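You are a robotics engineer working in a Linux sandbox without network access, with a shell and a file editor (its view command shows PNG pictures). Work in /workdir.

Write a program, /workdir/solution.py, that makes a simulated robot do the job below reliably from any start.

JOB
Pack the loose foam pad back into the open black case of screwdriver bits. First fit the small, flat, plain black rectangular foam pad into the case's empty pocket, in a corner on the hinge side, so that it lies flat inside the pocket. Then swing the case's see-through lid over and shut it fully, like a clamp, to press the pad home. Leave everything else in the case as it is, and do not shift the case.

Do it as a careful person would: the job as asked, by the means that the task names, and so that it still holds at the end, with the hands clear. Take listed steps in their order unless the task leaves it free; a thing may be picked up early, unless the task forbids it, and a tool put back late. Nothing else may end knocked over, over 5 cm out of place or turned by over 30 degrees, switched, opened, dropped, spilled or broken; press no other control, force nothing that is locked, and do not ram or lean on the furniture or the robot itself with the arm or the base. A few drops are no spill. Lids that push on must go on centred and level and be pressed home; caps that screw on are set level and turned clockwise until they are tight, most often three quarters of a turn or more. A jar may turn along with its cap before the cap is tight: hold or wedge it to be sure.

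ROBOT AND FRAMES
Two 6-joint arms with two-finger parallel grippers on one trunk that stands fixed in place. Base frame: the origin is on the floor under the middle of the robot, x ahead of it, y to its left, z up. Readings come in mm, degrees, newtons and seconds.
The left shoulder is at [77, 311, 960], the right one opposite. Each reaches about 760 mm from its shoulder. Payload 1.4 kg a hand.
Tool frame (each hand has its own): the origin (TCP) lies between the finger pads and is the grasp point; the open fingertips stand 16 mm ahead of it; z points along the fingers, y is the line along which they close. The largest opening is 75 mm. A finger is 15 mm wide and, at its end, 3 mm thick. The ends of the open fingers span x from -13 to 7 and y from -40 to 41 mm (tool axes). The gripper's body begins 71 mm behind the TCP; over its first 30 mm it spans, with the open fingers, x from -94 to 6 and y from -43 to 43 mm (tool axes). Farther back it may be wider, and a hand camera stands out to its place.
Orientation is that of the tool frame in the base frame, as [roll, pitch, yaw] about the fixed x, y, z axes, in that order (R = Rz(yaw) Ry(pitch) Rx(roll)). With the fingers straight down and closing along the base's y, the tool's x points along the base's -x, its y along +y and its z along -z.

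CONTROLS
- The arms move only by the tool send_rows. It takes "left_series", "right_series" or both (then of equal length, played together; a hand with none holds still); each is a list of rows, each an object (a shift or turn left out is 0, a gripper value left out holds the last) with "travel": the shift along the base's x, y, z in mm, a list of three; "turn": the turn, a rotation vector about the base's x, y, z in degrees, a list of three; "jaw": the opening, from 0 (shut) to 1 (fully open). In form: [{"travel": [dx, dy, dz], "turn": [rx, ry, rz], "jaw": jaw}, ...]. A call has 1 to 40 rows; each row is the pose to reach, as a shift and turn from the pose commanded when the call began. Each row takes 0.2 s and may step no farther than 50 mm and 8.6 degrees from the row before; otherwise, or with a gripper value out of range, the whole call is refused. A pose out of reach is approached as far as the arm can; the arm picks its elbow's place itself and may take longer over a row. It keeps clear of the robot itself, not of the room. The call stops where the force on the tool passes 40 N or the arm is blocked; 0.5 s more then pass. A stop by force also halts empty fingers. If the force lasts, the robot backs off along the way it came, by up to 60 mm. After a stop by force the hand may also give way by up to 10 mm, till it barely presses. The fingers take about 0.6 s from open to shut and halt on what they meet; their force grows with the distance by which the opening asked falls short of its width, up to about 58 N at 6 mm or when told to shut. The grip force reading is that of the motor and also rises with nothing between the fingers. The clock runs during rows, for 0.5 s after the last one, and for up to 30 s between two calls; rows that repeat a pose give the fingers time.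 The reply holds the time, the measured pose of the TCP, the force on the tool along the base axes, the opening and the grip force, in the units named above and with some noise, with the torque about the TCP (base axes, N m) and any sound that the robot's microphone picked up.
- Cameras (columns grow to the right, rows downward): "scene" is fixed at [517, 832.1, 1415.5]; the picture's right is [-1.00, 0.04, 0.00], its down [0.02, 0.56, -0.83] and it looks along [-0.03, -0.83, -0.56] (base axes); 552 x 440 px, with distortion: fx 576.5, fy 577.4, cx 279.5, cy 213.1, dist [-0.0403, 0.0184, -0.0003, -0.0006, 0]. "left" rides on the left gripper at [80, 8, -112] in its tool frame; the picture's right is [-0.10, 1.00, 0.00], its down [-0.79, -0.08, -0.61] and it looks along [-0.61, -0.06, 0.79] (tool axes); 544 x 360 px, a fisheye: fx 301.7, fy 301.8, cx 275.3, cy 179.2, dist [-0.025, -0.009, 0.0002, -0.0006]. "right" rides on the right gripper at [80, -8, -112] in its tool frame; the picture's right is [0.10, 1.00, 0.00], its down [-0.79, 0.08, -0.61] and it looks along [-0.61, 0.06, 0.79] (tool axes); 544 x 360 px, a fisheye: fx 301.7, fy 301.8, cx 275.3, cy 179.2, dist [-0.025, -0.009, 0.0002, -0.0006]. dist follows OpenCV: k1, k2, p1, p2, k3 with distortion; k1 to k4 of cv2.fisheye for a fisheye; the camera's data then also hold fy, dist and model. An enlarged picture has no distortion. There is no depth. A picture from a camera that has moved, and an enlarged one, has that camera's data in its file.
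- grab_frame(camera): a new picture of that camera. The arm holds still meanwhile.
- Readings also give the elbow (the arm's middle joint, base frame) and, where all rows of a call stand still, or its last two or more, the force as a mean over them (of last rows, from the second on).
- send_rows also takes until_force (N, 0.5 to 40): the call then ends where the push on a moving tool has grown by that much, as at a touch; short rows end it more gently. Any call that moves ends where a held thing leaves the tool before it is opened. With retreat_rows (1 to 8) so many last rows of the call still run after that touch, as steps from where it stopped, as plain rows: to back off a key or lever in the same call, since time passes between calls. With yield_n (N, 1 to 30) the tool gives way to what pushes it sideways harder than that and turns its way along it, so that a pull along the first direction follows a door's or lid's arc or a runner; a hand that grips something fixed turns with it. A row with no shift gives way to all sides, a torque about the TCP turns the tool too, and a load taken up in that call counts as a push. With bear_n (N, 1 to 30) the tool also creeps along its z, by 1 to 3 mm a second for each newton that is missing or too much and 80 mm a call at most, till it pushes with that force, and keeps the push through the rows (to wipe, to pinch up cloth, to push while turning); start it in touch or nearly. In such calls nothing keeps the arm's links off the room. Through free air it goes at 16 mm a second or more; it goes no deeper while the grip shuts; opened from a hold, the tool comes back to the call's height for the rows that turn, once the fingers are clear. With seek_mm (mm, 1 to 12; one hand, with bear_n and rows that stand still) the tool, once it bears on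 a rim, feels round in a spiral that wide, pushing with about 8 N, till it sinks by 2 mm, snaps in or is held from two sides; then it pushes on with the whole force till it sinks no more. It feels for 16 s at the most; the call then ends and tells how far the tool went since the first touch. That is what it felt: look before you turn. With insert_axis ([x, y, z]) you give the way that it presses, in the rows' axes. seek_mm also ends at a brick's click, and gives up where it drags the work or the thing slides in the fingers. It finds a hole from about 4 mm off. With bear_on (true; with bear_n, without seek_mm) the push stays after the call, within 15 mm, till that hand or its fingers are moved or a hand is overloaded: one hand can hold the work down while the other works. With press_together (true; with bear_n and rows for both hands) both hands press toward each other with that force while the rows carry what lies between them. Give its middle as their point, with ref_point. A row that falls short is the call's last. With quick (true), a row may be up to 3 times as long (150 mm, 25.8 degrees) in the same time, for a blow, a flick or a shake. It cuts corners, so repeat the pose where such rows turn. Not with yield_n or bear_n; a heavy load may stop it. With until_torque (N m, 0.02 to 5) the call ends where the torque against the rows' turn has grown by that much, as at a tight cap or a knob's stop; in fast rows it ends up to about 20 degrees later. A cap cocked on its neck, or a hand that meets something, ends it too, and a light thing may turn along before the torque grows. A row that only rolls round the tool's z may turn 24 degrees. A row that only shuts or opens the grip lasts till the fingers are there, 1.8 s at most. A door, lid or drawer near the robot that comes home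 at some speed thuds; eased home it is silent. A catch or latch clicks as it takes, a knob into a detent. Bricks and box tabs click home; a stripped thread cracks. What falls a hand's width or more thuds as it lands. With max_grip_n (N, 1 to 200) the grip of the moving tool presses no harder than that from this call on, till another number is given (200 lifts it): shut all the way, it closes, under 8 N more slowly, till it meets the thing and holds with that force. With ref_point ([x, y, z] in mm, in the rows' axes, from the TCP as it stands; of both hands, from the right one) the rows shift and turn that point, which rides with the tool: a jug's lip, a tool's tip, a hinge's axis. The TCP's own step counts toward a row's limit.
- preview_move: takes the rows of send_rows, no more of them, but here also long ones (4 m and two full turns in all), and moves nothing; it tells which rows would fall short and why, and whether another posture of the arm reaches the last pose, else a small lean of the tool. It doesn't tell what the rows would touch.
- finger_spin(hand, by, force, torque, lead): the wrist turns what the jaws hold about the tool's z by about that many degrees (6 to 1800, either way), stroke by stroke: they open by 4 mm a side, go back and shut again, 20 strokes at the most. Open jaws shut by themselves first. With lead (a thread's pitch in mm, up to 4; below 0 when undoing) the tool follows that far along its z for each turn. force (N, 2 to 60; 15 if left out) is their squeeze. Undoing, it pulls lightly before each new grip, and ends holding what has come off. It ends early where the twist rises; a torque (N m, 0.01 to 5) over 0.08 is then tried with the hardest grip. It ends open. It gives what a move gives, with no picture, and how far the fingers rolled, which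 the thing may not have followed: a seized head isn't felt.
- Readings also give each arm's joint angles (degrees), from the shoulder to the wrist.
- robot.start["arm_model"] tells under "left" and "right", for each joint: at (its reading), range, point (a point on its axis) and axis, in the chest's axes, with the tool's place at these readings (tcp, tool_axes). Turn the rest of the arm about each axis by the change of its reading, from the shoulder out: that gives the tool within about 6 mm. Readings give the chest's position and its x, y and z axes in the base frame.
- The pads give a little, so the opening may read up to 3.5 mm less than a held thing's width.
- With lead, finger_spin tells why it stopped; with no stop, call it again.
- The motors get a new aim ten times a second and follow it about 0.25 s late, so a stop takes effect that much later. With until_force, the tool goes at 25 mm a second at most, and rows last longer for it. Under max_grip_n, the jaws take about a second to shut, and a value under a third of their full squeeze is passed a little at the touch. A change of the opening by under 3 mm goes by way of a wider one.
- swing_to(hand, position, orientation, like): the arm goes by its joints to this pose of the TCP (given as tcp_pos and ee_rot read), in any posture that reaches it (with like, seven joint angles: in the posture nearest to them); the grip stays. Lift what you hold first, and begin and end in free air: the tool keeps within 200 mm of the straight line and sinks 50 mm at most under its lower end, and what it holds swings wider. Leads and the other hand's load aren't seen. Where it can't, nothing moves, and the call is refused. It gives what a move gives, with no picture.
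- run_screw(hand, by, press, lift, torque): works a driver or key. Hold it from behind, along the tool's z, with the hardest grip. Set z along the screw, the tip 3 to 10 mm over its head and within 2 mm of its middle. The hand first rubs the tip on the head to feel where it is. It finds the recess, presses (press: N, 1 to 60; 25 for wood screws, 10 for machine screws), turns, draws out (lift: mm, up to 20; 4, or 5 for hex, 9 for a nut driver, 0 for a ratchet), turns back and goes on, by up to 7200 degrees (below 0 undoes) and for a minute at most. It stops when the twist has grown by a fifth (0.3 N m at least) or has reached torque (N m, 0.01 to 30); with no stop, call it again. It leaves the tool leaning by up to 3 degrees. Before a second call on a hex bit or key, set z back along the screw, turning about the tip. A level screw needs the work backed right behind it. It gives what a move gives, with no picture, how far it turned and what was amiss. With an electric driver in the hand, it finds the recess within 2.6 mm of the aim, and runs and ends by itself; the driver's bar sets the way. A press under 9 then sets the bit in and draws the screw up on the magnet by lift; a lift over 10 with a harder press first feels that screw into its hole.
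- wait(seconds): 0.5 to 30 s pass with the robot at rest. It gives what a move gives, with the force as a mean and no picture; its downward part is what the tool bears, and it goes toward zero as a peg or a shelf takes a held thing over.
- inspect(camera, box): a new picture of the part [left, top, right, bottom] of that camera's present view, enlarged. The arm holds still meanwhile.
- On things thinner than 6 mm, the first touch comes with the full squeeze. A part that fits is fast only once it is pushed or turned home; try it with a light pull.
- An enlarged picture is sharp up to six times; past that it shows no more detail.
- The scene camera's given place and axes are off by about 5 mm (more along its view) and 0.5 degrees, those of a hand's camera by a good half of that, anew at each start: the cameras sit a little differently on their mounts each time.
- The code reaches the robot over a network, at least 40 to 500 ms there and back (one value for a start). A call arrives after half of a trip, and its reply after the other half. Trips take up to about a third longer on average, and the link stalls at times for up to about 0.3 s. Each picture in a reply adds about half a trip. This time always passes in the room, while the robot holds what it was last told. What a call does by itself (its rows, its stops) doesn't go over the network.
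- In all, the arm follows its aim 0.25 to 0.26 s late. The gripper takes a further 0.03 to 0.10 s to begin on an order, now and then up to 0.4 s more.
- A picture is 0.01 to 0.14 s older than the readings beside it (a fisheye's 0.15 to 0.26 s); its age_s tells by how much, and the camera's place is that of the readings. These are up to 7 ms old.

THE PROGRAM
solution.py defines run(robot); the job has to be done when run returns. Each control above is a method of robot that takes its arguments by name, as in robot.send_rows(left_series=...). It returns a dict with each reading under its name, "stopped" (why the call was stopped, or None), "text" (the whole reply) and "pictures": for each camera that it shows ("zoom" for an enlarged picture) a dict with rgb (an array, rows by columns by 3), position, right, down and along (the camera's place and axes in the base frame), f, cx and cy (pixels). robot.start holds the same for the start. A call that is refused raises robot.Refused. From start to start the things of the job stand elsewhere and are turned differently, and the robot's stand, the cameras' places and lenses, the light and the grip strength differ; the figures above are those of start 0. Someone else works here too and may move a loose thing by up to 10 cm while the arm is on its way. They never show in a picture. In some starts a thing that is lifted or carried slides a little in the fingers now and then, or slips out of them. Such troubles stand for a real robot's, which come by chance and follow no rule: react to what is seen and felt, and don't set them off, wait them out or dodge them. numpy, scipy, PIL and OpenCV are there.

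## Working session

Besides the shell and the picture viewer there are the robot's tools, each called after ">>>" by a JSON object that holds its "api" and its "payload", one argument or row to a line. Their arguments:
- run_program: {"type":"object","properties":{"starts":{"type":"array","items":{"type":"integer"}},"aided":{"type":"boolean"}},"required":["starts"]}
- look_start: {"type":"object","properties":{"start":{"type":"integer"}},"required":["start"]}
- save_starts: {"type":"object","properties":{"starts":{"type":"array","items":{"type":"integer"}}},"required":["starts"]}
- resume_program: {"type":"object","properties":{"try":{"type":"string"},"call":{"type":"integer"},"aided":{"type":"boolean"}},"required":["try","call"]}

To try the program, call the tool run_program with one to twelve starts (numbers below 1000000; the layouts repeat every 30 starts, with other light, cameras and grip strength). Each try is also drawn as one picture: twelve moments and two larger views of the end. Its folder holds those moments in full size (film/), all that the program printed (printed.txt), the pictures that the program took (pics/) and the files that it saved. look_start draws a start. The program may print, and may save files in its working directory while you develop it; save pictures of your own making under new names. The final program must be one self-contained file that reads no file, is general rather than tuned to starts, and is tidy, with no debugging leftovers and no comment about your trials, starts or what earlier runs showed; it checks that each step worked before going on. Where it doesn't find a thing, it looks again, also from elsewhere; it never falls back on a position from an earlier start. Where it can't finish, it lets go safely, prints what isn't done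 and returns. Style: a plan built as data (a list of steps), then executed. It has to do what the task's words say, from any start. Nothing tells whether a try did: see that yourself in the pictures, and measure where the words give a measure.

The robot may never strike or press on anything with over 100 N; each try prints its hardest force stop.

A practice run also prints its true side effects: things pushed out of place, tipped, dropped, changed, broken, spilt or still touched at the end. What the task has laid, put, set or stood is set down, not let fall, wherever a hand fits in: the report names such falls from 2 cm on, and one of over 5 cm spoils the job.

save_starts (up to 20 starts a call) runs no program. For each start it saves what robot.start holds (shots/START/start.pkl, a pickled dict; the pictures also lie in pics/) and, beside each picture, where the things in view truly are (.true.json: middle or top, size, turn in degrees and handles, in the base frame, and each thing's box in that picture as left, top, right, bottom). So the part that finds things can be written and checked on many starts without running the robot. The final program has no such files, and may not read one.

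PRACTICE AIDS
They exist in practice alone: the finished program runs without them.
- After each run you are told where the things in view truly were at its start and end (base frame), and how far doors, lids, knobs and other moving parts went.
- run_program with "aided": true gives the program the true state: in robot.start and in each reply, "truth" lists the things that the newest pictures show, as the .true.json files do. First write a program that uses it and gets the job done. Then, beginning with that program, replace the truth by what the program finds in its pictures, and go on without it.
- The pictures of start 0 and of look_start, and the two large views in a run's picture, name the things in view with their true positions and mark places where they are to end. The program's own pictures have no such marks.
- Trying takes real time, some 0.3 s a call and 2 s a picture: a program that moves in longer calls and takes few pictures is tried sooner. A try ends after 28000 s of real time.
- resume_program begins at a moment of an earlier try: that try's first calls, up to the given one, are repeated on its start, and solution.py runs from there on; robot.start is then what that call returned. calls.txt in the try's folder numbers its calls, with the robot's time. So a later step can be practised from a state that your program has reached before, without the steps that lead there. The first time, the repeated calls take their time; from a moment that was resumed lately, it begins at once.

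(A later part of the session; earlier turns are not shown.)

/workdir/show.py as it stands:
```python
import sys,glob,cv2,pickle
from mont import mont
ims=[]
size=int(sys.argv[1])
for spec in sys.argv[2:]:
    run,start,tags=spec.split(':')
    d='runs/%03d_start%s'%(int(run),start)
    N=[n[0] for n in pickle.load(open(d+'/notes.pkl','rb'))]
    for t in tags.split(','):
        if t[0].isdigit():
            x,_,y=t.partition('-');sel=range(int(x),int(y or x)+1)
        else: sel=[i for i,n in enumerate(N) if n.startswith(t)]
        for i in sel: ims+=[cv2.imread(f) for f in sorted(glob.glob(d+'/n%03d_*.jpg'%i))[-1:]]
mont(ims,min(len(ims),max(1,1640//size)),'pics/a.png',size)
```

```bash
cd /workdir && cat src/a_head.py src/i_route.py src/e_find.py
```

```text
"""Pack the foam pad into the bit case and shut the lid.

Units are mm, degrees and newtons. The case's frame has its origin on the table under the
middle of the empty pocket, x toward the hinge, y away from the bits and z up. A lean tips
the fingers from straight down toward the way they face.
"""
from collections import namedtuple

import cv2
import numpy as np
from scipy.ndimage import map_coordinates
from scipy.spatial.transform import Rotation

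UP = np.array([0.0, 0.0, 1.0])

# The table, in the base frame.
TABLE_Z = 720.0
WORK_AREA = ((250.0, 720.0), (-330.0, 430.0))

# The pad.
PAD_HALF, PAD_ROUNDING = np.array([19.5, 15.5, 4.5]), 2.0

# The case, its lid and the prop that the open lid leans on, in the case's frame.
CASE_X, CASE_Y, CASE_CORNER = (-70.0, 25.0), (-140.0, 20.0), 11.5
CASE_MIDDLE = (-22.5, -30.0, 15.0)
RIM_Z, WALL, BEVEL = 22.0, 3.0, 1.0
CROSS_DIVIDER_X, LONG_DIVIDER_Y, DIVIDER_Z = (-24.5, -20.5), (-20.7, -17.3), 21.5
LABEL_X, LABEL_Y, LABEL_Z = (-39.5, -27.2), (-11.3, 11.0), 12.5
POCKET_MOUTH = np.array([-0.35, 0.15, 23.2])
HINGE = np.array([27.0, -60.0, 22.0])
LID_LENGTH, LID_DEPTH, LID_OPEN = 97.0, 14.0, 124.0
SHUT_Z = RIM_Z + LID_DEPTH
LID_PROP = ((62.0, -118.0, 0.0), (104.0, -2.0, 55.0))

# The hand, in the tool's frame. A finger's section is its z, its x span and its y span.
FINGER_SECTIONS = ((16.0, (-3.5, 6.5), (0.0, 2.8)),
                   (-11.0, (-29.0, 7.0), (0.5, 7.5)),
                   (-60.0, (-65.0, 8.0), (1.0, 28.0)))
TIP_CORNER = np.array([6.5, 0.0, 16.0])
PALM = ((-94.0, 8.0), (-52.0, 52.0), (-105.0, -58.0))
MAX_GAP, MAX_ROWS = 75.0, 40

# The arms. Places are those of the left hand; the right one mirrors them.
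JOINT_DRAG = np.array([0.18, 0.75, 0.25, 0.32, 0.32, 0.25])     # friction's lag, joint by joint
JOINT_MARGIN = 4.0
ELBOW, ELBOW_STEADY, ELBOW_LEAST = 2, 44.0, 34.0                # its index, and bends to keep
REST_PLACE = (300.0, 400.0, 985.0)
LOOKOUTS = (((320.0, 200.0, 900.0), 0.0), ((400.0, 60.0, 900.0), 15.0))     # place and lean

# Gripping the pad.
PAD_VIEW = (35.0, 55.0)                 # how far back and up the hand looks at it from
GRIP_X, TIP_HEIGHT = -2.5, 5.0          # the fingertips: along the pad, and over its underside
APPROACH_GAP, RELEASE_GAP, GRIP_FORCE = 48.0, 34.5, 10.0

# Carrying it and putting it in, in the case's frame.
CARRY_HEIGHT, HOVER_HEIGHT = 34.0, 45.0
BESIDE_CASE = (-50.0, 70.0, CARRY_HEIGHT)
RELAY_PLACE = (-60.0, 90.0, 0.0)        # where it is laid down for another grip
INSERT_LEANS, RELAY_LEANS = (20, 23, 26, 29, 32, 35, 38), (20, 14, 26, 8, 32, 38)
INSERT_BENDS = (72.0, 62.0, 52.0)
LINE_UP_HEIGHT = 3.5                    # over the pocket's mouth
CLEAR_SHARE, COVERED_SHARE = 0.65, 0.52     # of the case's edges, if the pad may cover some
FEEL_SPOTS, SEATED_Z, SEATED_WITHIN = ((-8.0, -4.0), (-3.0, 4.0)), 13.5, 2.0

# Getting a fallen pad back, in the case's frame.
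RAKE_Z, DRAG_Z, RAKE_END = 26.0, 4.0, 65.0
PINCHES = (((-8.0, 9.5, 27.5), 54.0),       # the fingertips' place, and their opening
           ((-22.0, 0.0, 25.0), 37.0),
           ((9.0, 0.0, 25.0), 37.0))
PINCHED_PLACE, PINCHED_HEIGHT, TIP_OVER = (-58.0, 68.0), 56.0, 28.0

# Shutting the lid, in the case's frame.
LID_VIEW = (-60.0, -12.0, 40.0)         # from over its free edge to where the hand looks from
LID_GRASP_Y, LID_OVERLAP, LID_ROOM = -75.0, 22.0, 12.0
LID_CRADLE_GAP, LID_LEFT_AT = 36.0, 34.0    # the opening, and the lid's angle, when it is let down
LID_LEANS, LID_BENDS = (8, 12, 16, 20, 24, 27, 30), (52.0, ELBOW_STEADY, ELBOW_LEAST)
PRESS_SPOT, PRESS_LEAN, PRESS_FORCES = (-57.0, -60.0), 25.0, (6.0, 14.0, 25.0)
SHUT_GAP = 4.0

MAX_SETBACKS = 16


class Unfinished(Exception):
    """A step could not be completed."""


def require(condition, trouble):
    if not condition:
        raise Unfinished(trouble)


# ---------------------------------------------------------------- routes

def hand_points(gap):
    """Points spread over the fingers, the palm, the wrist and the hand camera."""
    points = [grid(np.linspace(-94, 8, 6), np.linspace(-45, 45, 5), [-71, -100]),
              grid([-80, -44, -8], [-36, 0, 36], [-130, -165, -200]),
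              grid([20, 40, 62, 98], [-24, 0, 24], [-96, -130])]
    for side in (-1, 1):
        for part in (0, 1):
            corners = finger_corners(gap, side, part)
            points.append((corners[:, None] + corners[None]).reshape(-1, 3) / 2)
    return np.vstack(points)


def clearance(tool, body, case):
    """How far the tool's body keeps from the case, its lid (open or shut) and the prop behind it."""
    points = (case.inverse() @ tool)(body)
    boxes = [(points, (CASE_X[0], CASE_Y[0] - 20, 0), (CASE_X[1], CASE_Y[1], SHUT_Z)),
             (points, *LID_PROP),
             (lid_pose(LID_OPEN).inverse()(points), (-LID_LENGTH - 3, -80, -8), (0, 80, LID_DEPTH))]
    return min(np.linalg.norm(p - np.clip(p, low, high), axis=1).min() for p, low, high in boxes)


def grip_pose(pad, lean, back=0.0, up=0.0):
    """The tool's pose for holding the pad by its upper half, or back and up from there."""
    return fingertips_at(pad, [GRIP_X - back, 0, TIP_HEIGHT - PAD_HALF[2] + up], lean)


def fingertips_at(frame, place, lean):
    """The tool's pose that has the fingertips' lowest corners at this place of the frame."""
    rot = pointing(0, lean)
    return frame @ Pose(place - rot @ TIP_CORNER, rot)


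def pad_at(case, x, y, z):
    """The pad, lined up with the case, with the middle of its underside at this place."""
    return case @ Pose([x, y, z + PAD_HALF[2]])


def can_pick(arm, pad, lean, case, bend=ELBOW_STEADY):
    poses = [grip_pose(pad, lean, *offset) for offset in (PAD_VIEW, (0, 30), (0, 0))]
    hand = hand_points(APPROACH_GAP)
    return all(clearance(pose, hand, case) > 10 for pose in poses) and arm.reaches(poses, bend)


def can_insert(arm, lean, case, bend):
    places = (BESIDE_CASE, (0, 0, RIM_Z))
    return arm.reaches([grip_pose(pad_at(case, *place), lean) for place in places], bend)


def pocket_hands(arms, case):
    """The arms and leans that reach the pocket, the steadiest first; a wobbly one only in need."""
    choices, able = [(arm, lean) for lean in INSERT_LEANS for arm in arms], []
    for bend in INSERT_BENDS:
        able += [choice for choice in choices if choice not in able and can_insert(*choice, case, bend)]
    return able or [choice for choice in choices if can_insert(*choice, case, ELBOW_LEAST)]


def relay_hands(arms, case):
    """The arms and leans that can lay the pad down beside the case."""
    return ((arm, lean) for lean in RELAY_LEANS for arm in arms
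            if can_pick(arm, pad_at(case, *RELAY_PLACE), lean, case))


def choose_grip(arms, pad, case, least_lean):
    """Arm, lean and pad pose for picking, and whether that arm can go on to the pocket."""
    for hands, bend in ((pocket_hands, ELBOW_STEADY), (relay_hands, ELBOW_STEADY), (relay_hands, ELBOW_LEAST - 6)):
        direct = hands is pocket_hands
        for arm, lean in hands(arms, case):
            for turned in (pad, pad @ Pose(rot=turn(z=180))):
                if (lean >= least_lean or not direct) and can_pick(arm, turned, lean, case, bend):
                    return arm, lean, turned, direct
    raise Unfinished("neither hand can grip the pad where it lies")


def choose_raking_hand(arms, case):
    """An arm and lean that reach the pocket, and if possible the table beside it too."""
    hands = pocket_hands(arms, case)
    require(hands, "neither hand can reach the pocket")
    return max(hands, key=lambda hand: hand[0].reaches([fingertips_at(case, [0, RAKE_END, 0], hand[1])]))


def lid_grasp(case, angle, lean, gap=MAX_GAP, overlap=LID_OVERLAP, behind=0.0):
    """The tool astride the lid's free edge, the far finger against its outer corner."""
    corner = lid_pose(angle)([-LID_LENGTH, LID_GRASP_Y - HINGE[1], LID_DEPTH])
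    rot = turn(y=-lean) @ pointing(90, 22)
    touch = [0, np.sign(rot[0, 1]) * (gap / 2 - behind), TIP_CORNER[2] - overlap]
    return case @ Pose(corner - rot @ touch, rot)


def lid_entry(case, lean):
    """Poses over the open lid's edge, and then astride it without touching."""
    return [lid_grasp(case, LID_OPEN, lean, overlap=overlap, behind=LID_ROOM)
            for overlap in (-25, LID_OVERLAP - 3)]


def lid_sweep(case, lean):
    """Poses and openings that draw the lid over, then let it down on the near finger."""
    angles = np.arange(LID_OPEN, LID_LEFT_AT - 1, -2.0)
    gaps = np.interp(angles, [72, 96], [LID_CRADLE_GAP, MAX_GAP])
    return [lid_grasp(case, angle, np.clip(90 - angle, lean, 50), gap)
            for angle, gap in zip(angles, gaps)], gaps


def choose_lid_hand(arms, case):
    """The arm and the least lean with which the lid can be swung."""
    for bend in LID_BENDS:
        for arm in arms:
            for lean in LID_LEANS:
                if arm.reaches(lid_entry(case, lean) + lid_sweep(case, lean)[0], bend):
                    return arm, lean
    raise Unfinished("neither hand can reach the lid")


def travel(arm, target, room, stride=35.0):
    """Takes the lowest way to the target that is in reach and has room(pose) enough."""
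    start, shoulder = arm.pose, arm.chain.points[1]
    least = min(20, room(start), room(target)) - 3
    bend = min(ELBOW_LEAST, arm.joints[ELBOW]) - 8
    for lift, pull in grid([0, 20, 40, 80, 130], [0, 40, 90]):
        stops = [pose.shifted(UP * np.clip(TABLE_Z + 200 - pose.pos[2], 0, lift)
                              + pull * unit((shoulder - pose.pos) * [1, 1, 0]))
                 for pose in (start, target) if lift or pull]
        poses = [start]
        for stop in stops + [target]:
            poses += poses[-1].way_to(stop, stride)
        if all(room(pose) > least for pose in poses) and arm.reaches(poses[1:], bend, 1.0):
            trace("travel", arm.side, lift, pull, len(poses))
            if not arm.follow(poses[1:] + [target]):
                raise Unfinished(f"the {arm.side} arm was stopped ({arm.reply['stopped']})")
            return
    raise Unfinished(f"the {arm.side} arm finds no clear way to {np.round(target.pos)}")


# ---------------------------------------------------------------- finding things

def footprint(corners, eye, cell, size):
    """Which cells of the table a convex body covers, as seen from the eye."""
    shadow = corners[:, :2] + (corners[:, :2] - eye[:2]) * corners[:, 2:] / np.maximum(
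        eye[2] - corners[:, 2:], 5)
    mask = np.zeros((2 * size + 1,) * 2, np.uint8)
    return cv2.fillConvexPoly(mask, cv2.convexHull(np.int32(shadow[:, ::-1] / cell + size + 0.5)), 1)


def dark_places(view, corners, covers, headings, area, cell):
    """Poses on the table where a dark body stands out, the clearest first.

    What the covers (convex bodies that go with it) hide is left out of the comparison.
    """
    size = int(np.linalg.norm(corners, axis=1).max() / cell) + 20
    xs, ys = (np.arange(low - size * cell, high + size * cell, cell) for low, high in area)
    table = at_height(grid(xs, ys), TABLE_Z).reshape(len(xs), len(ys), 3)
    seen = view.sees(table).astype(np.float32)
    level = cv2.morphologyEx(np.log(view.sample(table) + 10), cv2.MORPH_OPEN, np.ones((3, 3))) * seen
    eye = view.camera.pos - table.mean((0, 1))
    scores = []
    for heading in headings:
        body, *hidden = (footprint(c @ turn(z=heading).T, eye, cell, size) for c in [corners] + covers)
        free = 1 - np.max([0 * body] + hidden, axis=0)
        ring = cv2.dilate(body, np.ones((9, 9))) - cv2.dilate(body, np.ones((3, 3)))
        stats = []
        for mask in (cv2.erode(body * free, np.ones((3, 3))), ring * free):
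            kernel = np.float32(mask / max(mask.sum(), 1))
            share, total, square = (cv2.filter2D(a, -1, kernel, borderType=cv2.BORDER_CONSTANT)
                                    for a in (seen, level, level * level))
            mean, square = total / np.maximum(share, 0.01), square / np.maximum(share, 0.01)
            stats.append((share, mean, np.sqrt(np.maximum(square - mean**2, 0))))
        (share_in, dark, mottle_in), (share_out, light, mottle_out) = stats
        contrast = light - dark - (mottle_in + mottle_out) / 2
        scores.append(contrast * (share_in > 0.6) * (share_out > 0.4))
    table, scores = table[size:-size, size:-size], np.array(scores)[:, size:-size, size:-size]
    best, which = scores.max(0), scores.argmax(0)
    peaks = np.argwhere((best >= cv2.dilate(best, np.ones((15, 15)))) & (best > 0.2))
    return [Pose(table[i, j], turn(z=headings[which[i, j]]))
            for i, j in sorted(peaks, key=lambda p: -best[p[0], p[1]])]
```

```bash
cd /workdir && sed -n 120,175p runs/042_start46/log.txt; python show.py 540 42:46:36-44; cat src/h_look.py
```

```text
  spot pad pos [ 336.6  -270.65  725.83] rot [0.11 0.01] hd 90.5 share 0.30
  spot pad pos [ 663.48 -192.14  728.29] rot [-0.01 -0.02] hd 73.0 share 0.16
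  spot pad pos [574.41 -72.4  722.89] rot [0.21 0.41] hd 0.2 share 0.65
  spot pad pos [ 336.64 -270.66  725.89] rot [0.12 0.01] hd 90.5 share 0.30
    travel right 0.0 0.0 8
  spot pad pos [345.55 221.77 726.21] rot [-4.85  3.04] hd 73.5 share 0.51
  spot pad pos [561.52 413.14 727.39] rot [-3.62 -6.04] hd 59.6 share 0.51
  spot pad pos [306.76 167.83 724.23] rot [0.78 1.39] hd 47.5 share 0.14
    travel right 0.0 0.0 6
  spot pad pos [566.   -67.32 722.9 ] rot [ 0.27 -2.57] hd 177.0 share 0.95
    == find room to grip the pad check_room
find room to grip the pad: neither hand can grip the pad where it lies
    == find room to grip the pad drag_pad_clear
    travel right 0.0 0.0 7
    lead off [ 0.04  0.13 -1.07  0.18 -0.06  0.04] bias [ 0.02 -0.12 -0.41  0.26  0.25  0.24] drag [0.22 0.8  0.33 0.35 0.32 0.29]
  fingers pos [536.4  -14.48 781.74] rot [170.9    0.39] hd -179.8 share 0.40
  spot case pos [585.83 -98.09 710.56] rot [0.88 1.96] hd -3.9 share 0.76
    case [593.88 -95.54 713.74] skew [-0.95 -1.93  3.95]
    lead off [-0.06  0.14 -0.6   0.11 -0.41  0.  ] bias [ 0.02 -0.12 -0.41  0.26  0.25  0.24] drag [0.22 0.8  0.33 0.35 0.32 0.29]
    == feel that the pad lies flat feel_pad
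  track case pos [594.91 -94.59 712.38] rot [-0.18  2.26] hd 0.1 share 0.77
  >> true pad (array([-9. , 42. , -0.5]), 91.0, 0)
    lead off [ 0.09  0.3  -1.07  0.42 -0.01 -0.01] bias [ 0.05 -0.2  -0.34  0.18  0.32  0.21] drag [0.2  0.76 0.29 0.31 0.27 0.31]
  track case pos [595.83 -94.25 714.31] rot [ 0.12 -1.49] hd -0.2 share 0.78
  >> true pad (array([-9. , 42. , -0.5]), 91.0, 0)
    seat tips at [-6.1  -3.6   6.38]
  track case pos [594.8  -92.44 713.78] rot [ 0.14 -0.13] hd 0.4 share 0.84
  >> true pad (array([-9. , 42. , -0.5]), 91.0, 0)
    seat tips at [-2.87  3.59 10.04]
feel that the pad lies flat: the pad is not in the pocket
    == feel that the pad lies flat clear_pocket
    == find the case find_case
    travel right 0.0 0.0 15
  spot case pos [583.57 -89.18 723.49] rot [0.99 0.06] hd 0.0 share 0.81
    label 1.0 27.544313
    == find the pad find_pad
  spot pad pos [ 663.21 -190.36  726.9 ] rot [0.   0.01] hd 72.3 share 0.16
  spot pad pos [574.37 -72.34 722.81] rot [0.21 0.41] hd 0.2 share 0.65
  spot pad pos [ 336.38 -268.54  725.57] rot [ 0.08 -0.01] hd 90.5 share 0.31
  spot pad pos [ 662.93 -191.    726.73] rot [-0.01  0.02] hd 72.2 share 0.15
  spot pad pos [574.43 -72.45 722.95] rot [0.22 0.41] hd 0.2 share 0.66
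  spot pad pos [ 336.22 -268.49  725.36] rot [0.1  0.01] hd 90.5 share 0.31
    travel right 0.0 0.0 8
  spot pad pos [ 517.92 -114.78  726.97] rot [0.18 1.03] hd 73.8 share 0.37
  spot pad pos [560.97 417.07 727.2 ] rot [ 0.62 -1.14] hd 55.0 share 0.31
  spot pad pos [344.98 225.92 727.23] rot [0.25 0.53] hd 81.7 share 0.54
    travel right 0.0 0.0 6
  spot pad pos [567.99 -67.72 721.21] rot [-0.2   2.06] hd -3.1 share 0.93
    == find room to grip the pad check_room
find room to grip the pad: neither hand can grip the pad where it lies
    == find room to grip the pad drag_pad_clear
    travel right 0.0 0.0 7
    lead off [ 0.07 -0.11  0.08 -0.03 -0.1  -0.04] bias [ 0.09 -0.64 -0.21  0.48  0.53  0.22] drag [0.24 0.79 0.34 0.31 0.24 0.36]
  fingers pos [529.16 -18.67 782.73] rot [-171.6     0.05] hd -180.0 share 0.38
  spot case pos [586.72 -97.88 710.53] rot [0.8  1.53] hd -3.5 share 0.73
    case [593.45 -95.11 713.3 ] skew [-0.84 -1.5   3.55]
# ---------------------------------------------------------------- looking

class Sight:
    """A new picture of one camera, from which parts can be enlarged."""

    tilt = 0.7

    def __init__(self, robot, name):
        self.robot, self.name = robot, name
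        self.correction, self.covers = Pose(), []
        self.picture = robot.grab_frame(camera=name)["pictures"][name]

    def view(self, picture):
        view = View(picture)
        view.camera = self.correction @ view.camera
        for corners in self.covers:
            view.hide(corners, 1.5)
        return view

    @property
    def wide(self):
        return self.view(self.picture)

    def enlarge(self, points, margin):
        """An enlarged view of the points and of the margin (mm) around them."""
        wide = self.wide
        size = np.array(wide.gray.shape[::-1])
        pixels = np.clip(wide.pixels(points), 0, size)
        depth = np.linalg.norm(points - wide.camera.pos, axis=1).min()
        half = np.clip(np.ptp(pixels, axis=0).max() / 2 + margin * wide.focal / depth, 30, size[1] / 2)
        middle = np.clip((pixels.min(0) + pixels.max(0)) / 2, half, size - half)
        box = [int(v) for v in np.r_[middle - half, middle + half]]
        return self.view(self.robot.inspect(camera=self.name, box=box)["pictures"]["zoom"])


class HandSight(Sight):
    """A hand camera's picture, with the arm's corrections and the fingers masked out."""

    tilt = 4.0

    def __init__(self, arm):
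        super().__init__(arm.robot, arm.side)
        stated = View(self.picture).camera
        tool = stated @ arm.stated_mount.inverse()
        self.tool = Pose(tool.pos, arm.skew @ tool.rot)
        self.correction = self.tool @ arm.mount @ stated.inverse()
        self.covers = [self.tool(finger_corners(arm.gap, side, part))
                       for side in (-1, 1) for part in (0, 1)] + [self.tool(grid(*PALM))]


def measure_mount(arm):
    """Finds where the camera really sits from where it shows the fingertips."""
    sight = HandSight(arm)
    sight.covers = []
    tips = np.vstack([finger_corners(arm.gap, side, 0) for side in (-1, 1)])
    view = sight.enlarge(sight.tool(tips), 5)
    fingers, share = fit_pose([view], lambda eye: finger_outline(arm.gap, eye), sight.tool,
                              [3, 3, 3, 0.3, 0.3, 0.3], [5, 3, 2, 1, 0.6, 0.5])
    note("fingers", [view], lambda eye: finger_outline(arm.gap, eye), fingers, share)
    if share > arm.mount_share:
        arm.mount, arm.mount_share = fingers.inverse() @ sight.tool @ arm.mount, share


def around(pose, reach):
    return tuple((middle - reach, middle + reach) for middle in pose.pos[:2])


def case_fits(view, guesses, tilt, stages):
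    """Fits the case from each guess; gives the different poses found and their shares, best first."""
    fits, different = [], []
    for pose in guesses:
        for outline, reaches in stages:
            pose, share = fit_pose([view], outline, pose, [12, 12, 10, tilt, tilt, 5], reaches, CASE_MIDDLE)
        fits.append((pose, share))
    for pose, share in sorted(fits, key=lambda fit: -fit[1]):
        if all(np.linalg.norm(pose.offset_to(other)) > 2 for other, _ in different):
            different.append((pose, share))
    return different


def shows_label(view, case):
    """Whether the magnetiser's light label stands out of the dark case where it belongs."""
    label = case(grid(np.linspace(*LABEL_X, 6)[1:-1], np.linspace(*LABEL_Y, 6)[1:-1], [LABEL_Z]))
    dark = np.percentile(view.sample(case(grid(np.linspace(*CASE_X), np.linspace(-15, 15), [RIM_Z]))), 20)
    trace("label", view.sees(label).mean(), np.median(view.sample(label)) / dark)
    return view.sees(label).mean() > 0.5 and np.median(view.sample(label)) > 2 * dark


def match_case(sight, guess, reach):
    """The case, within this reach of the guess, or None. A poor fit is shaken and tried again."""
    steps = np.arange(-(reach // 13), reach // 13 + 1) * 13
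    rough = [(case_outline, [14, 10, 7, 5, 3]), (case_details, [4, 3, 2, 1.5, 1])]
    fits = case_fits(sight.wide, [guess.shifted(s) for s in grid(steps, steps, [0])], sight.tilt, rough)
    view = sight.enlarge(fits[0][0](case_corners()), 12)
    view.hide(fits[0][0](lid_corners(LID_OPEN)), 1)
    shakes = np.random.default_rng(0).uniform(-1, 1, (7, 3, 4, 6)) * [6, 6, 6, 0.7 * sight.tilt, 0.7 * sight.tilt, 2]
    for batch in shakes:
        guesses = [pose.moved(shake) for (pose, _), some in zip(fits, batch) for shake in (np.zeros(6), *some)]
        fits = case_fits(view, guesses, sight.tilt, [(case_details, [5, 4, 3, 2, 1.5, 1])])
        if fits[0][1] > 0.8:
            break
    note("spot case", [view], case_details, *fits[0])
    return fits[0][0] if fits[0][1] > 0.6 else None


def spot_case(sight, area):
    """The open case, somewhere in this area, or None."""
    covers = [lid_corners(LID_OPEN), grid([20, 60], [-160, 40], [0, RIM_Z])]
    for place in dark_places(sight.wide, case_corners(), covers, np.arange(-30, 31, 6), area, 3)[:4]:
        case = match_case(sight, place, 13)
        if case is not None and shows_label(sight.wide, case):
            return case
    return None


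def spot_pad(sight, area, case):
    """The pad lying on the table in this area, or None. What lies on the case does not count."""
    lying = Pose([0, 0, PAD_HALF[2]])
    for pose in dark_places(sight.wide, lying(pad_corners()), [], np.arange(0, 180, 12), area, 1.5)[:3]:
        pose = pose @ lying
        view = sight.enlarge(pose(pad_corners()), 10)
        pose, share = fit_pose([view], pad_outline, pose, [12, 12, 10, sight.tilt, sight.tilt, 15],
                               [7, 5, 4, 3, 2, 1.5, 1, 0.6])
        note("spot pad", [view], pad_outline, pose, share)
        beside = clearance(on_table(pose, PAD_HALF[2]), np.zeros((1, 3)), case) > 0
        if share > 0.7 and beside and view.sees(pose(pad_corners())).mean() > 0.7:
            return pose
    return None


def shows_leaning_pad(view, case):
    """Whether something dark covers the table just outside the pocket's wall."""
    near, beyond = (view.sample(case(grid(np.linspace(-25, 15), CASE_Y[1] + np.linspace(*span), [0])))
                    for span in ((8, 18), (35, 80)))
    trace("leaning", np.median(near) / np.percentile(beyond, 75))
    return np.median(near) < 0.27 * np.percentile(beyond, 75)


def on_table(pose, height):
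    return Pose([*pose.pos[:2], TABLE_Z + height], turn(z=pose.heading))
```

View /workdir/pics/a.png

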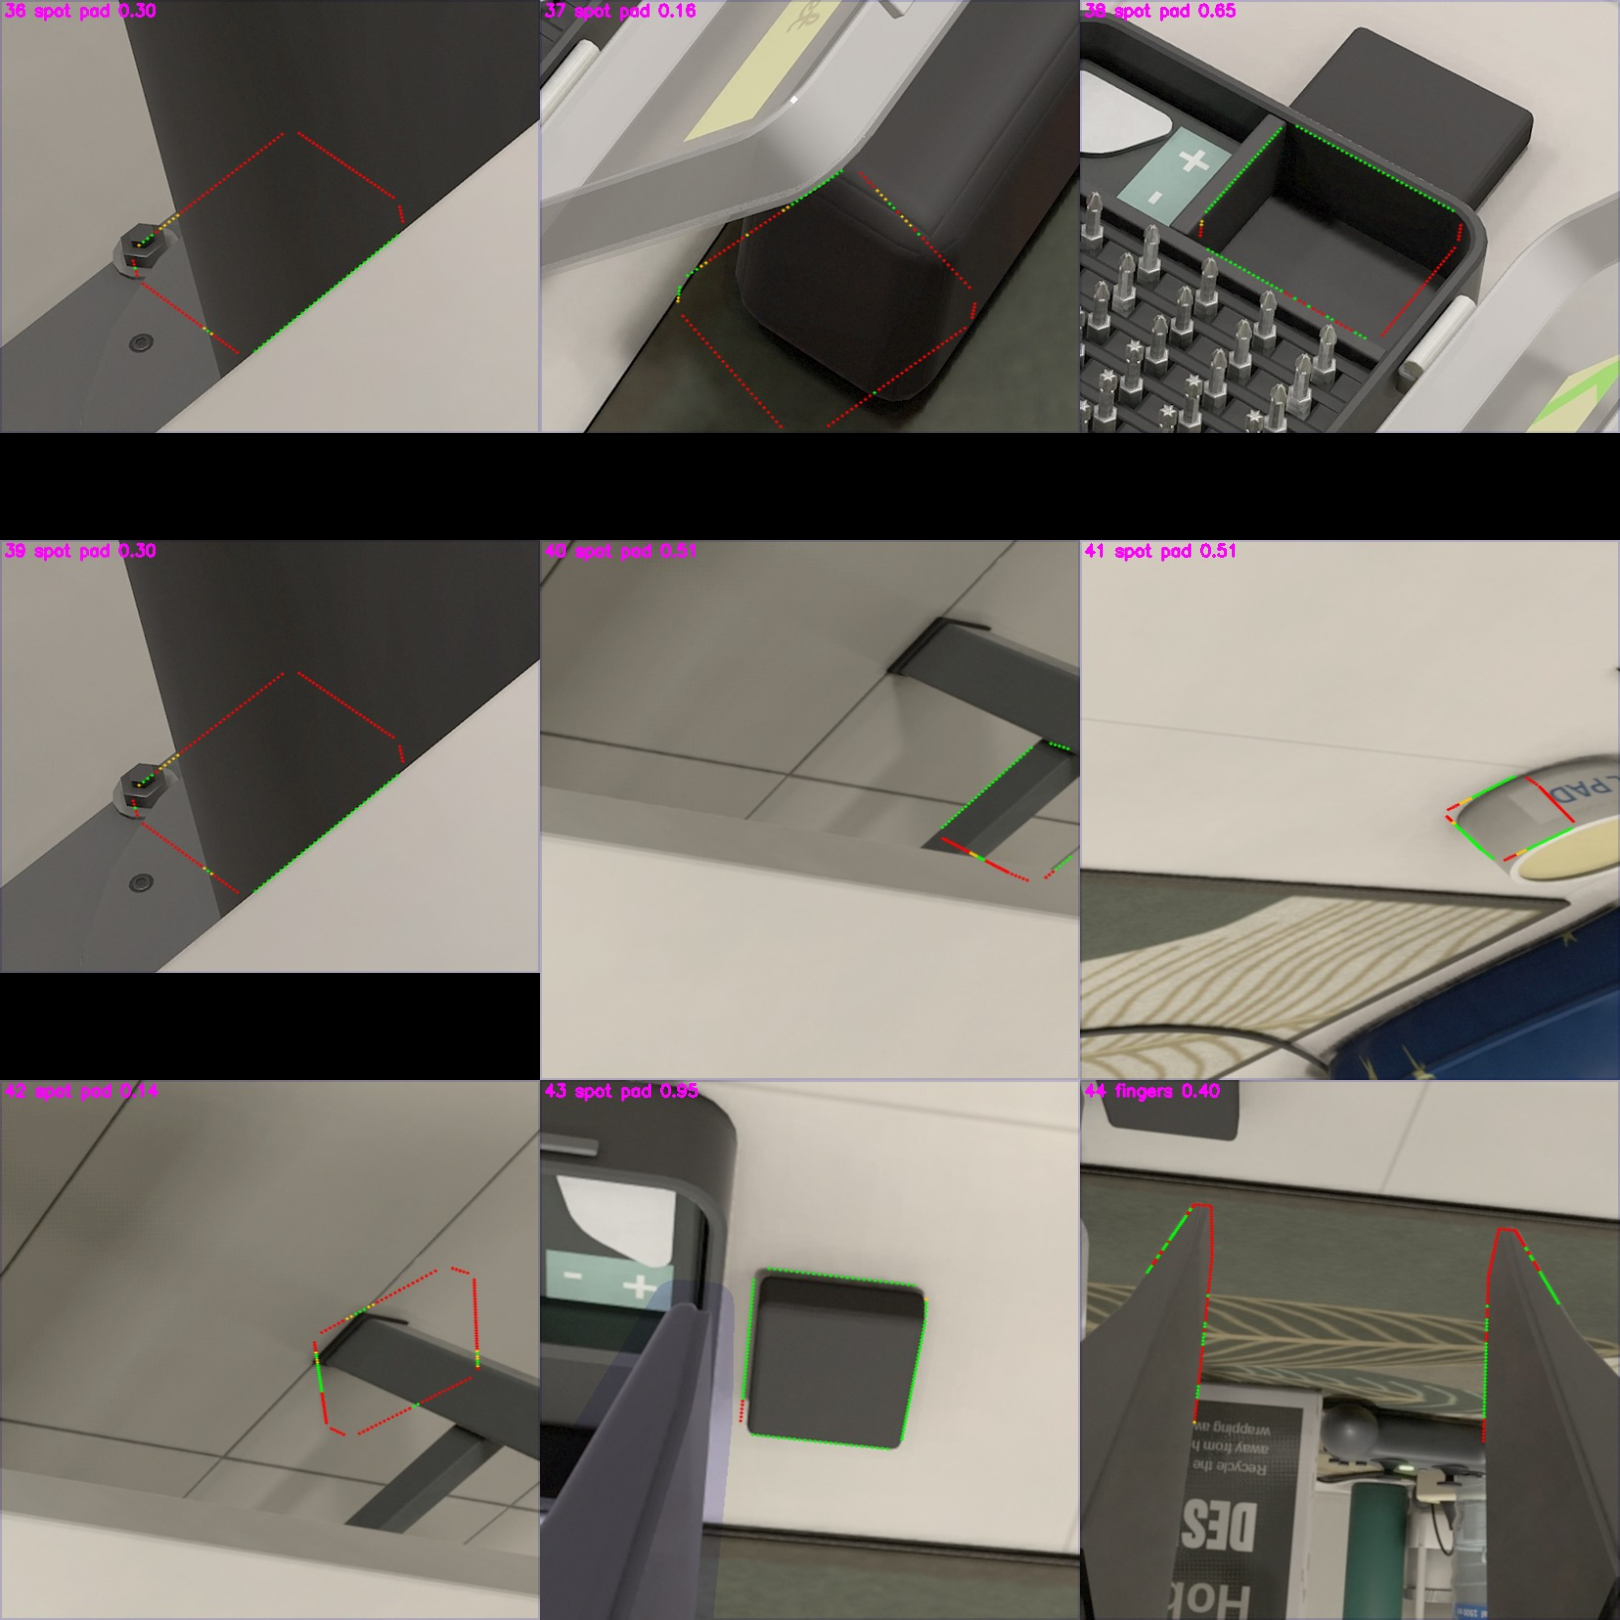

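```bash
cd /workdir && cat src/c_view.py src/g_arm.py; cat dropsol.py; cat drops.json; cat devsol.py
```

```text
# ---------------------------------------------------------------- pictures

class View:
    """A picture with its camera, and a mask of what is known to hide the scene."""

    def __init__(self, picture):
        self.data = picture
        self.rgb = np.asarray(picture["rgb"], np.float32)
        self.gray = cv2.GaussianBlur(self.rgb.mean(2), (0, 0), 0.6)
        self.camera = Pose(picture["position"],
                           np.column_stack([picture[k] for k in ("right", "down", "along")]))
        self.focal = picture["f"]
        self.clear = np.zeros(self.gray.shape, np.uint8)
        self.clear[2:-2, 2:-2] = 1

    def pixels(self, points):
        x, y, z = np.moveaxis((points - self.camera.pos) @ self.camera.rot, -1, 0)
        k = self.data.get("dist")
        if self.data.get("model") == "fisheye":
            r = np.hypot(x, y) + 1e-9
            a = np.minimum(np.arctan2(r, z), 1.4)
            scale = a * (1 + k[0] * a**2 + k[1] * a**4 + k[2] * a**6 + k[3] * a**8) / r
        else:
            scale = 1 / np.maximum(z, 1e-3)
            if k is not None:
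                r2 = np.minimum((x * x + y * y) * scale**2, 1.0)
                scale = scale * (1 + k[0] * r2 + k[1] * r2**2)
        return np.stack([self.data["cx"] + self.focal * scale * x,
                         self.data["cy"] + self.data.get("fy", self.focal) * scale * y], -1)

    def sample(self, points, image=None):
        uv = self.pixels(points)
        return map_coordinates(self.gray if image is None else image, [uv[..., 1], uv[..., 0]],
                               order=1, mode="nearest")

    def sees(self, points):
        uv = self.pixels(points)
        return map_coordinates(self.clear, [uv[..., 1], uv[..., 0]], order=0) > 0

    def hide(self, corners, margin):
        """Marks the picture of the convex body with these corners as hidden."""
        between = (corners[:, None] + corners[None]).reshape(-1, 3) / 2
        hull = cv2.convexHull(np.clip(self.pixels(between), -3000, 3000).astype(np.int32))
        depth = np.linalg.norm(corners - self.camera.pos, axis=1).mean()
        cv2.fillConvexPoly(self.clear, hull, 0)
        cv2.polylines(self.clear, [hull], True, 0, max(1, int(2 * margin * self.focal / depth)))


def edge_rows(points, tangents, bright, contrast, sigma):
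    """Edge samples: place, direction, the brighter side, least contrast, uncertainty."""
    count = len(points)
    return np.column_stack([points, np.broadcast_to(tangents, (count, 3)),
                            np.broadcast_to(bright, (count, 3)),
                            np.full(count, contrast), np.full(count, sigma)])


def line_edge(start, end, bright, contrast, sigma, spacing=1.5):
    start, end = np.array(start, float), np.array(end, float)
    count = max(2, int(np.linalg.norm(end - start) / spacing))
    steps = (np.arange(count)[:, None] + 0.5) / count
    return edge_rows(start + steps * (end - start), unit(end - start), bright, contrast, sigma)


def silhouette(corners, rounding, eye, contrast, sigma, spacing):
    """Outline of a dark convex body, the hull of its corners grown by the rounding."""
    middle = corners.mean(0)
    ahead = unit(middle - eye)
    side = unit(np.cross(ahead, [0.31, 0.52, 0.09]))
    rays = corners - eye
    flat = rays @ np.column_stack([side, np.cross(ahead, side)]) / (rays @ ahead)[:, None]
    starts = corners[cv2.convexHull(flat.astype(np.float32), returnPoints=False)[:, 0]]
    spans = np.roll(starts, -1, 0) - starts
    lengths = np.linalg.norm(spans, axis=1)
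    outward = unit(np.cross(spans, starts - eye))
    outward *= np.sign(((starts - middle) * outward).sum(1))[:, None]
    counts = np.maximum(1, np.round(lengths / spacing)).astype(int)
    which = np.repeat(np.arange(len(starts)), counts)
    steps = np.concatenate([(np.arange(n) + 0.5) / n for n in counts])[:, None]
    points = starts[which] + steps * spans[which] + rounding * outward[which]
    return edge_rows(points, unit(spans)[which], outward[which], contrast, sigma)


def find_edges(view, rows, pose, reach):
    """Searches the picture across each edge sample.

    Gives the samples' places, search directions, offsets found (NaN where there is no
    edge) and uncertainties, for the samples that are in view.
    """
    points, tangents = pose(rows[:, :3]), rows[:, 3:6] @ pose.rot.T
    rays = points - view.camera.pos
    across = unit(np.cross(tangents, rays))
    across *= np.sign((across * (rows[:, 6:9] @ pose.rot.T)).sum(1) + 1e-9)[:, None]
    pixel = np.linalg.norm(rays, axis=1) / view.focal
    seen = view.sees(points) & view.sees(points + 3 * pixel[:, None] * across)
    points, tangents, across, pixel, rows = (a[seen] for a in (points, tangents, across, pixel, rows))
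    if not len(points):
        return points, across, pixel, pixel
    step = max(0.6 * np.median(pixel), reach / 24)
    offsets = step * np.arange(-int(reach / step) - 4, int(reach / step) + 5)
    line = points[:, None] + offsets[None, :, None] * across[:, None]
    profile = sum(view.sample(line + (k * 1.5 * pixel[:, None] * tangents)[:, None])
                  for k in (-1, 0, 1)) / 3
    rise = profile[:, 4:] - profile[:, :-4]
    offsets = offsets[2:-2]
    peaks = (rise[:, 1:-1] >= rise[:, :-2]) & (rise[:, 1:-1] >= rise[:, 2:])
    near = np.exp(-0.5 * (offsets[1:-1] / (reach + step)) ** 2)
    best = np.argmax(peaks * rise[:, 1:-1] * near, axis=1) + 1
    index = np.arange(len(points))
    before, top, after = (rise[index, best + k] for k in (-1, 0, 1))
    found = offsets[best] + step * 0.5 * (before - after) / np.minimum(before - 2 * top + after, -1e-6)
    level = profile[index, best + 2] + 8
    good = peaks[index, best - 1] & (top / level > rows[:, 9])
    return points, across, np.where(good, found, np.nan), np.hypot(rows[:, 10], 0.3 * pixel)


def edge_offset(view, rows, pose, reach):
    """How far a straight edge lies from its samples, or NaN if the view shows no such edge."""
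    found = find_edges(view, rows, pose, reach)[2]
    sound = found[~np.isnan(found)]
    agreeing = np.abs(sound - np.median(sound)) < 0.6 if len(sound) else sound
    return np.median(sound) if agreeing.sum() > 0.6 * len(rows) else np.nan


def fit_pose(views, outline, start, spread, reaches, pivot=(0, 0, 0)):
    """Fits a body's edges to the views, searching less far in each round.

    The spread tells how far the pose may lie from the start, in mm and degrees along the
    base's axes. Gives the pose and the share of the edges in view that agree with it.
    """
    to_pivot = Pose(pivot)
    anchor = pose = start @ to_pivot
    prior = np.diag(1 / np.asarray(spread, float) ** 2)
    share = 0.0
    for reach in reaches:
        body = pose @ to_pivot.inverse()
        parts = [find_edges(v, outline(body.inverse()(v.camera.pos)), body, reach) for v in views]
        points, across, found, sigma = (np.concatenate(a) for a in zip(*parts))
        good = ~np.isnan(found)
        if good.sum() < 8:
            return body, 0.0
        jac = np.hstack([across, np.radians(np.cross(points - pose.pos, across))])[good]
        found, sigma = found[good], sigma[good]
        pull, change = prior @ pose.offset_to(anchor), np.zeros(6)
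        for tolerance in reach * np.array([1, 0.6, 0.4, 0.25, 0.2, 0.2]):
            scale = np.hypot(sigma, tolerance)
            weight = 1 / (4 * scale**2 * (1 + ((found - jac @ change) / scale) ** 2) ** 2)
            change = np.linalg.solve(jac.T * weight @ jac + prior, jac.T @ (weight * found) + pull)
        pose = pose.moved(change)
        share = np.sum(np.abs(found - jac @ change) < 2 * sigma + 0.15) / len(good)
    return pose @ to_pivot.inverse(), float(share)


# ---------------------------------------------------------------- arms

def pointing(heading, lean):
    """Fingers down, tipped toward the heading by the lean, and closing across the heading."""
    return turn(z=heading) @ turn(y=-lean) @ np.diag([-1.0, 1.0, -1.0])


class Chain:
    """The kinematics of one arm."""

    def __init__(self, start, side):
        model = start["arm_model"][side]
        self.used = np.linalg.norm(model["axis"], axis=1) > 0
        self.home, self.limits, self.points, axes = (
            np.array(model[key], float)[self.used] for key in ("at", "range", "point", "axis"))
        self.axes = unit(axes)
        self.points += start["chest position"]
        self.tool = Pose(np.add(model["tcp"], start["chest position"]),
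                         Rotation.from_matrix(np.transpose(model["tool_axes"])).as_matrix())

    def links(self, joints):
        """The tool's pose, and each joint's point and axis."""
        link, points, axes = Pose(), [], []
        for point, axis, angle in zip(self.points, self.axes, joints - self.home):
            points.append(link(point))
            axes.append(link.rot @ axis)
            rot = turn_by(axis * angle)
            link = link @ Pose(point - rot @ point, rot)
        return link @ self.tool, np.array(points), np.array(axes)

    def solve(self, target, joints=None, margin=0.5):
        """Joint angles for the pose that keep this far from their limits, or None."""
        joints = self.home if joints is None else joints
        low, high = self.limits.T + [[margin], [-margin]]
        weights = np.array([1, 1, 1, 3, 3, 3])
        misses = [np.inf] * 4
        while len(misses) < 60:
            tool, points, axes = self.links(joints)
            error = tool.offset_to(target) * weights
            misses.append(np.linalg.norm(error))
            if misses[-1] < 0.02:
                return joints
            if misses[-1] > 0.9 * misses[-5]:
                break
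            jac = np.hstack([np.radians(np.cross(axes, tool.pos - points)), axes]) * weights
            step = np.linalg.solve(jac @ jac.T + 0.005 * np.eye(len(joints)), jac @ error)
            joints = np.clip(joints + step * min(1, 20 / np.abs(step).max()), low, high)
        return None


class Arm:
    """One arm with its hand camera.

    Poses are those of the real tool: the readings, turned by the tilt error that the camera
    last showed. Each joint is led by the angle that its friction holds it back.
    """

    def __init__(self, robot, side):
        self.robot, self.side = robot, side
        self.chain = Chain(robot.start, side)
        self.reply = robot.start
        self.skew = np.eye(3)
        self.stated_mount = self.pose.inverse() @ View(robot.start["pictures"][side]).camera
        self.mount, self.mount_share = self.stated_mount, 0.0
        self.drag = JOINT_DRAG
        self.bias = np.zeros(len(self.drag))
        self.command, self.command_known = self.stated_pose, True
        self.clicked = False
        self.outward = 1 if side == "left" else -1
        self.rest = Pose(np.multiply(REST_PLACE, [1, self.outward, 1]), pointing(0, 0))

    def read(self, name):
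        return np.array(self.reply[f"{self.side}_{name}"], float)

    @property
    def stated_pose(self):
        return Pose(self.read("tcp_pos"), turn(*self.read("ee_rot")))

    @property
    def pose(self):
        return Pose(self.stated_pose.pos, self.skew @ self.stated_pose.rot)

    @property
    def joints(self):
        stated = self.read("joint angles")[self.chain.used]
        solved = self.chain.solve(self.stated_pose, stated, -5)
        return stated if solved is None else solved

    @property
    def gap(self):
        return float(self.read("finger_gap"))

    def solve(self, pose, joints=None, margin=0.5):
        return self.chain.solve(Pose(pose.pos, self.skew.T @ pose.rot), joints, margin)

    def reaches(self, poses, bend=ELBOW_STEADY, margin=JOINT_MARGIN):
        """Whether the poses can be taken one after another, with the elbow bent this much.

        Near its full stretch the arm wobbles.
        """
        joints = None
        for pose in poses:
            joints = self.solve(pose, joints, margin)
            if joints is None or joints[ELBOW] < bend:
                return False
        return True

    def send(self, rows, **options):
        self.reply = self.robot.send_rows(**{f"{self.side}_series": rows}, **options)
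        self.clicked |= "click" in self.reply["text"]

    def drive(self, path, gaps=None, **options):
        """Takes the joints along the path; tells whether that went without a stop."""
        anchor = self.joints
        sense, aims = np.zeros(len(anchor)), []
        for joints in path:
            turned = np.abs(joints - anchor) > 0.05
            sense = np.where(turned, np.sign(joints - anchor), sense)
            anchor = np.where(turned, joints, anchor)
            aims.append(self.chain.links(joints + self.bias + sense * self.drag)[0])
        lead_in = self.command.way_to(aims[0], 48, 8.4)[:-1]
        aims = lead_in + aims
        for first in range(0, len(aims), MAX_ROWS):
            rows = []
            for k, aim in enumerate(aims[first:first + MAX_ROWS], first - len(lead_in)):
                offset = self.command.offset_to(aim)
                rows.append({"travel": offset[:3].tolist(), "turn": offset[3:].tolist()})
                if gaps is not None and k >= 0:
                    rows[-1]["jaw"] = float(gaps[k] / MAX_GAP)
            self.send(rows, **options)
            if self.reply["stopped"] or "out of reach" in self.reply["text"]:
                self.command, self.command_known = self.stated_pose, False
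                return False
            self.command = self.command.moved(offset)
        if not self.command_known and np.count_nonzero(sense) > 3:
            trace("resync", self.command.offset_to(self.chain.links(self.joints + self.bias + sense * self.drag)[0]))
            self.command = self.chain.links(self.joints + self.bias + sense * self.drag)[0]
            self.command_known = True
        short = np.clip(path[-1] - self.joints, -0.3, 0.3)
        self.bias = np.clip(self.bias + 0.25 * short * np.abs(sense), -0.8, 0.8)
        self.drag = np.clip(self.drag + 0.15 * short * sense, 0.5 * JOINT_DRAG, 1.5 * JOINT_DRAG)
        return True

    def follow(self, poses, gaps=None, **options):
        path = [self.joints]
        for pose in poses:
            path.append(self.solve(pose, path[-1]))
            if path[-1] is None:
                raise Unfinished(f"the {self.side} arm cannot reach {np.round(pose.pos)}")
        return self.drive(path[1:], gaps, **options)

    def move(self, *targets, stride=25.0, **options):
        """Goes straight from target to target, by about the stride in each row."""
        poses = [self.pose]
        for target in targets:
            poses += poses[-1].way_to(target, stride)
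        return self.follow(poses[1:] + poses[-1:], **options)

    def settle(self, target, miss, tries=8):
        """Goes to the target, again and again till miss(pose) is under 1; tells whether it is."""
        for _ in range(tries):
            if miss(self.pose) < 1 or not self.move(target, stride=6):
                break
            trace("settle", self.pose.offset_to(target))
        return miss(self.pose) < 1

    def sinking(self):
        """The tool's shift for each mm that it sinks when only the shoulder turns, and that turn."""
        tool, points, axes = self.chain.links(self.joints)
        rate = np.radians(np.cross(axes[1], tool.pos - points[1]))
        return rate / -rate[2], np.eye(len(axes))[1] / -rate[2]

    def sink(self, depth):
        """Lowers the tool by the shoulder alone, so that no other joint can stick or jump."""
        joints, step = self.joints, self.sinking()[1]
        depths = np.linspace(0, depth, int(abs(depth) / 1.5) + 2)[1:]
        return self.drive([joints + step * d for d in [*depths, depth]])

    def press(self, force):
        """Bears straight down on what the fingertips touch, and lifts off."""
        self.send([{}] * 12, bear_n=force, insert_axis=[0, 0, -1])
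        self.send([{"travel": [0, 0, 10 * k]} for k in range(1, 10)])
        self.command, self.command_known = self.stated_pose, False

    def set_gap(self, gap):
        """Works the fingers, with the joints' lead taken off so that the arm stays put."""
        j0 = self.joints  # dev
        self.drive([self.joints])
        trace("lead off", self.joints - j0, "bias", self.bias, "drag", self.drag)
        self.send([{"jaw": float(gap / MAX_GAP)}], max_grip_n=GRIP_FORCE)

    def level(self, thing, heading=None):
        """Corrects the turn error by a thing known to lie level; gives its corrected pose."""
        change = turn(z=thing.heading if heading is None else heading) @ thing.rot.T
        pivot = self.pose.pos
        self.skew = change @ self.skew
        return Pose(pivot + change @ (thing.pos - pivot), change @ thing.rot)


import sys;sys.path.insert(0,'/workdir')
import lib,os,json
import numpy as np
class Stop(Exception): pass
def take():
    for i,v in enumerate(json.load(open('/workdir/drops.json'))):
        try: os.close(os.open(f'/workdir/locks/{i}',os.O_CREAT|os.O_EXCL));return v
        except FileExistsError: pass
def run(robot):
    lib.LOG=open('log.txt','w');spec=take();lib.print('drop at',spec)
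    orig=lib.lower_pad;done=[]
    def dropping(job):
        if done: return orig(job)
        done.append(1);arm=job.arm
        for place in ((-3,62,34),(spec[0],spec[1],34)):
            arm.move(job.carrying(*place),stride=8);lib.track_case(job)
        arm.settle(job.carrying(*place),lambda t:np.abs(t.pos-job.carrying(*place).pos).max()/.7,3)
        arm.set_gap(40);arm.set_gap(0)
        s=lib.HandSight(arm);lib.note('dropped',[s.wide],lib.case_details,job.case,0)
        s=lib.Sight(job.robot,'scene');t=lib.truth(job.robot.last,'foam pad')
        lib.print('dropped',t and (np.array(t['centre'])-lib.POCKET(job.robot)+[0,0,3],t['yaw'],t['tilt']))
        if spec[2]: raise Stop
        raise lib.Unfinished('dropped on purpose')
    lib.PLAN[:]=[s._replace(action=dropping) if s.action is orig else s for s in lib.PLAN]
    try: lib.run(lib.Spy(robot))
    except Stop: pass
    finally: lib.dump()
[[0,-5,0],[0,7,0],[-6,5,0],[0,11,0],[-2,15,0],[-6,-2,0],[-4,0,0],[1,-9,0],[6,0,0],[-3,19,0]]
import sys;sys.path.insert(0,'/workdir')
import lib
def run(robot):
    lib.LOG=open('log.txt','w')
    try: lib.run(lib.Spy(robot))
    finally: lib.dump()
```

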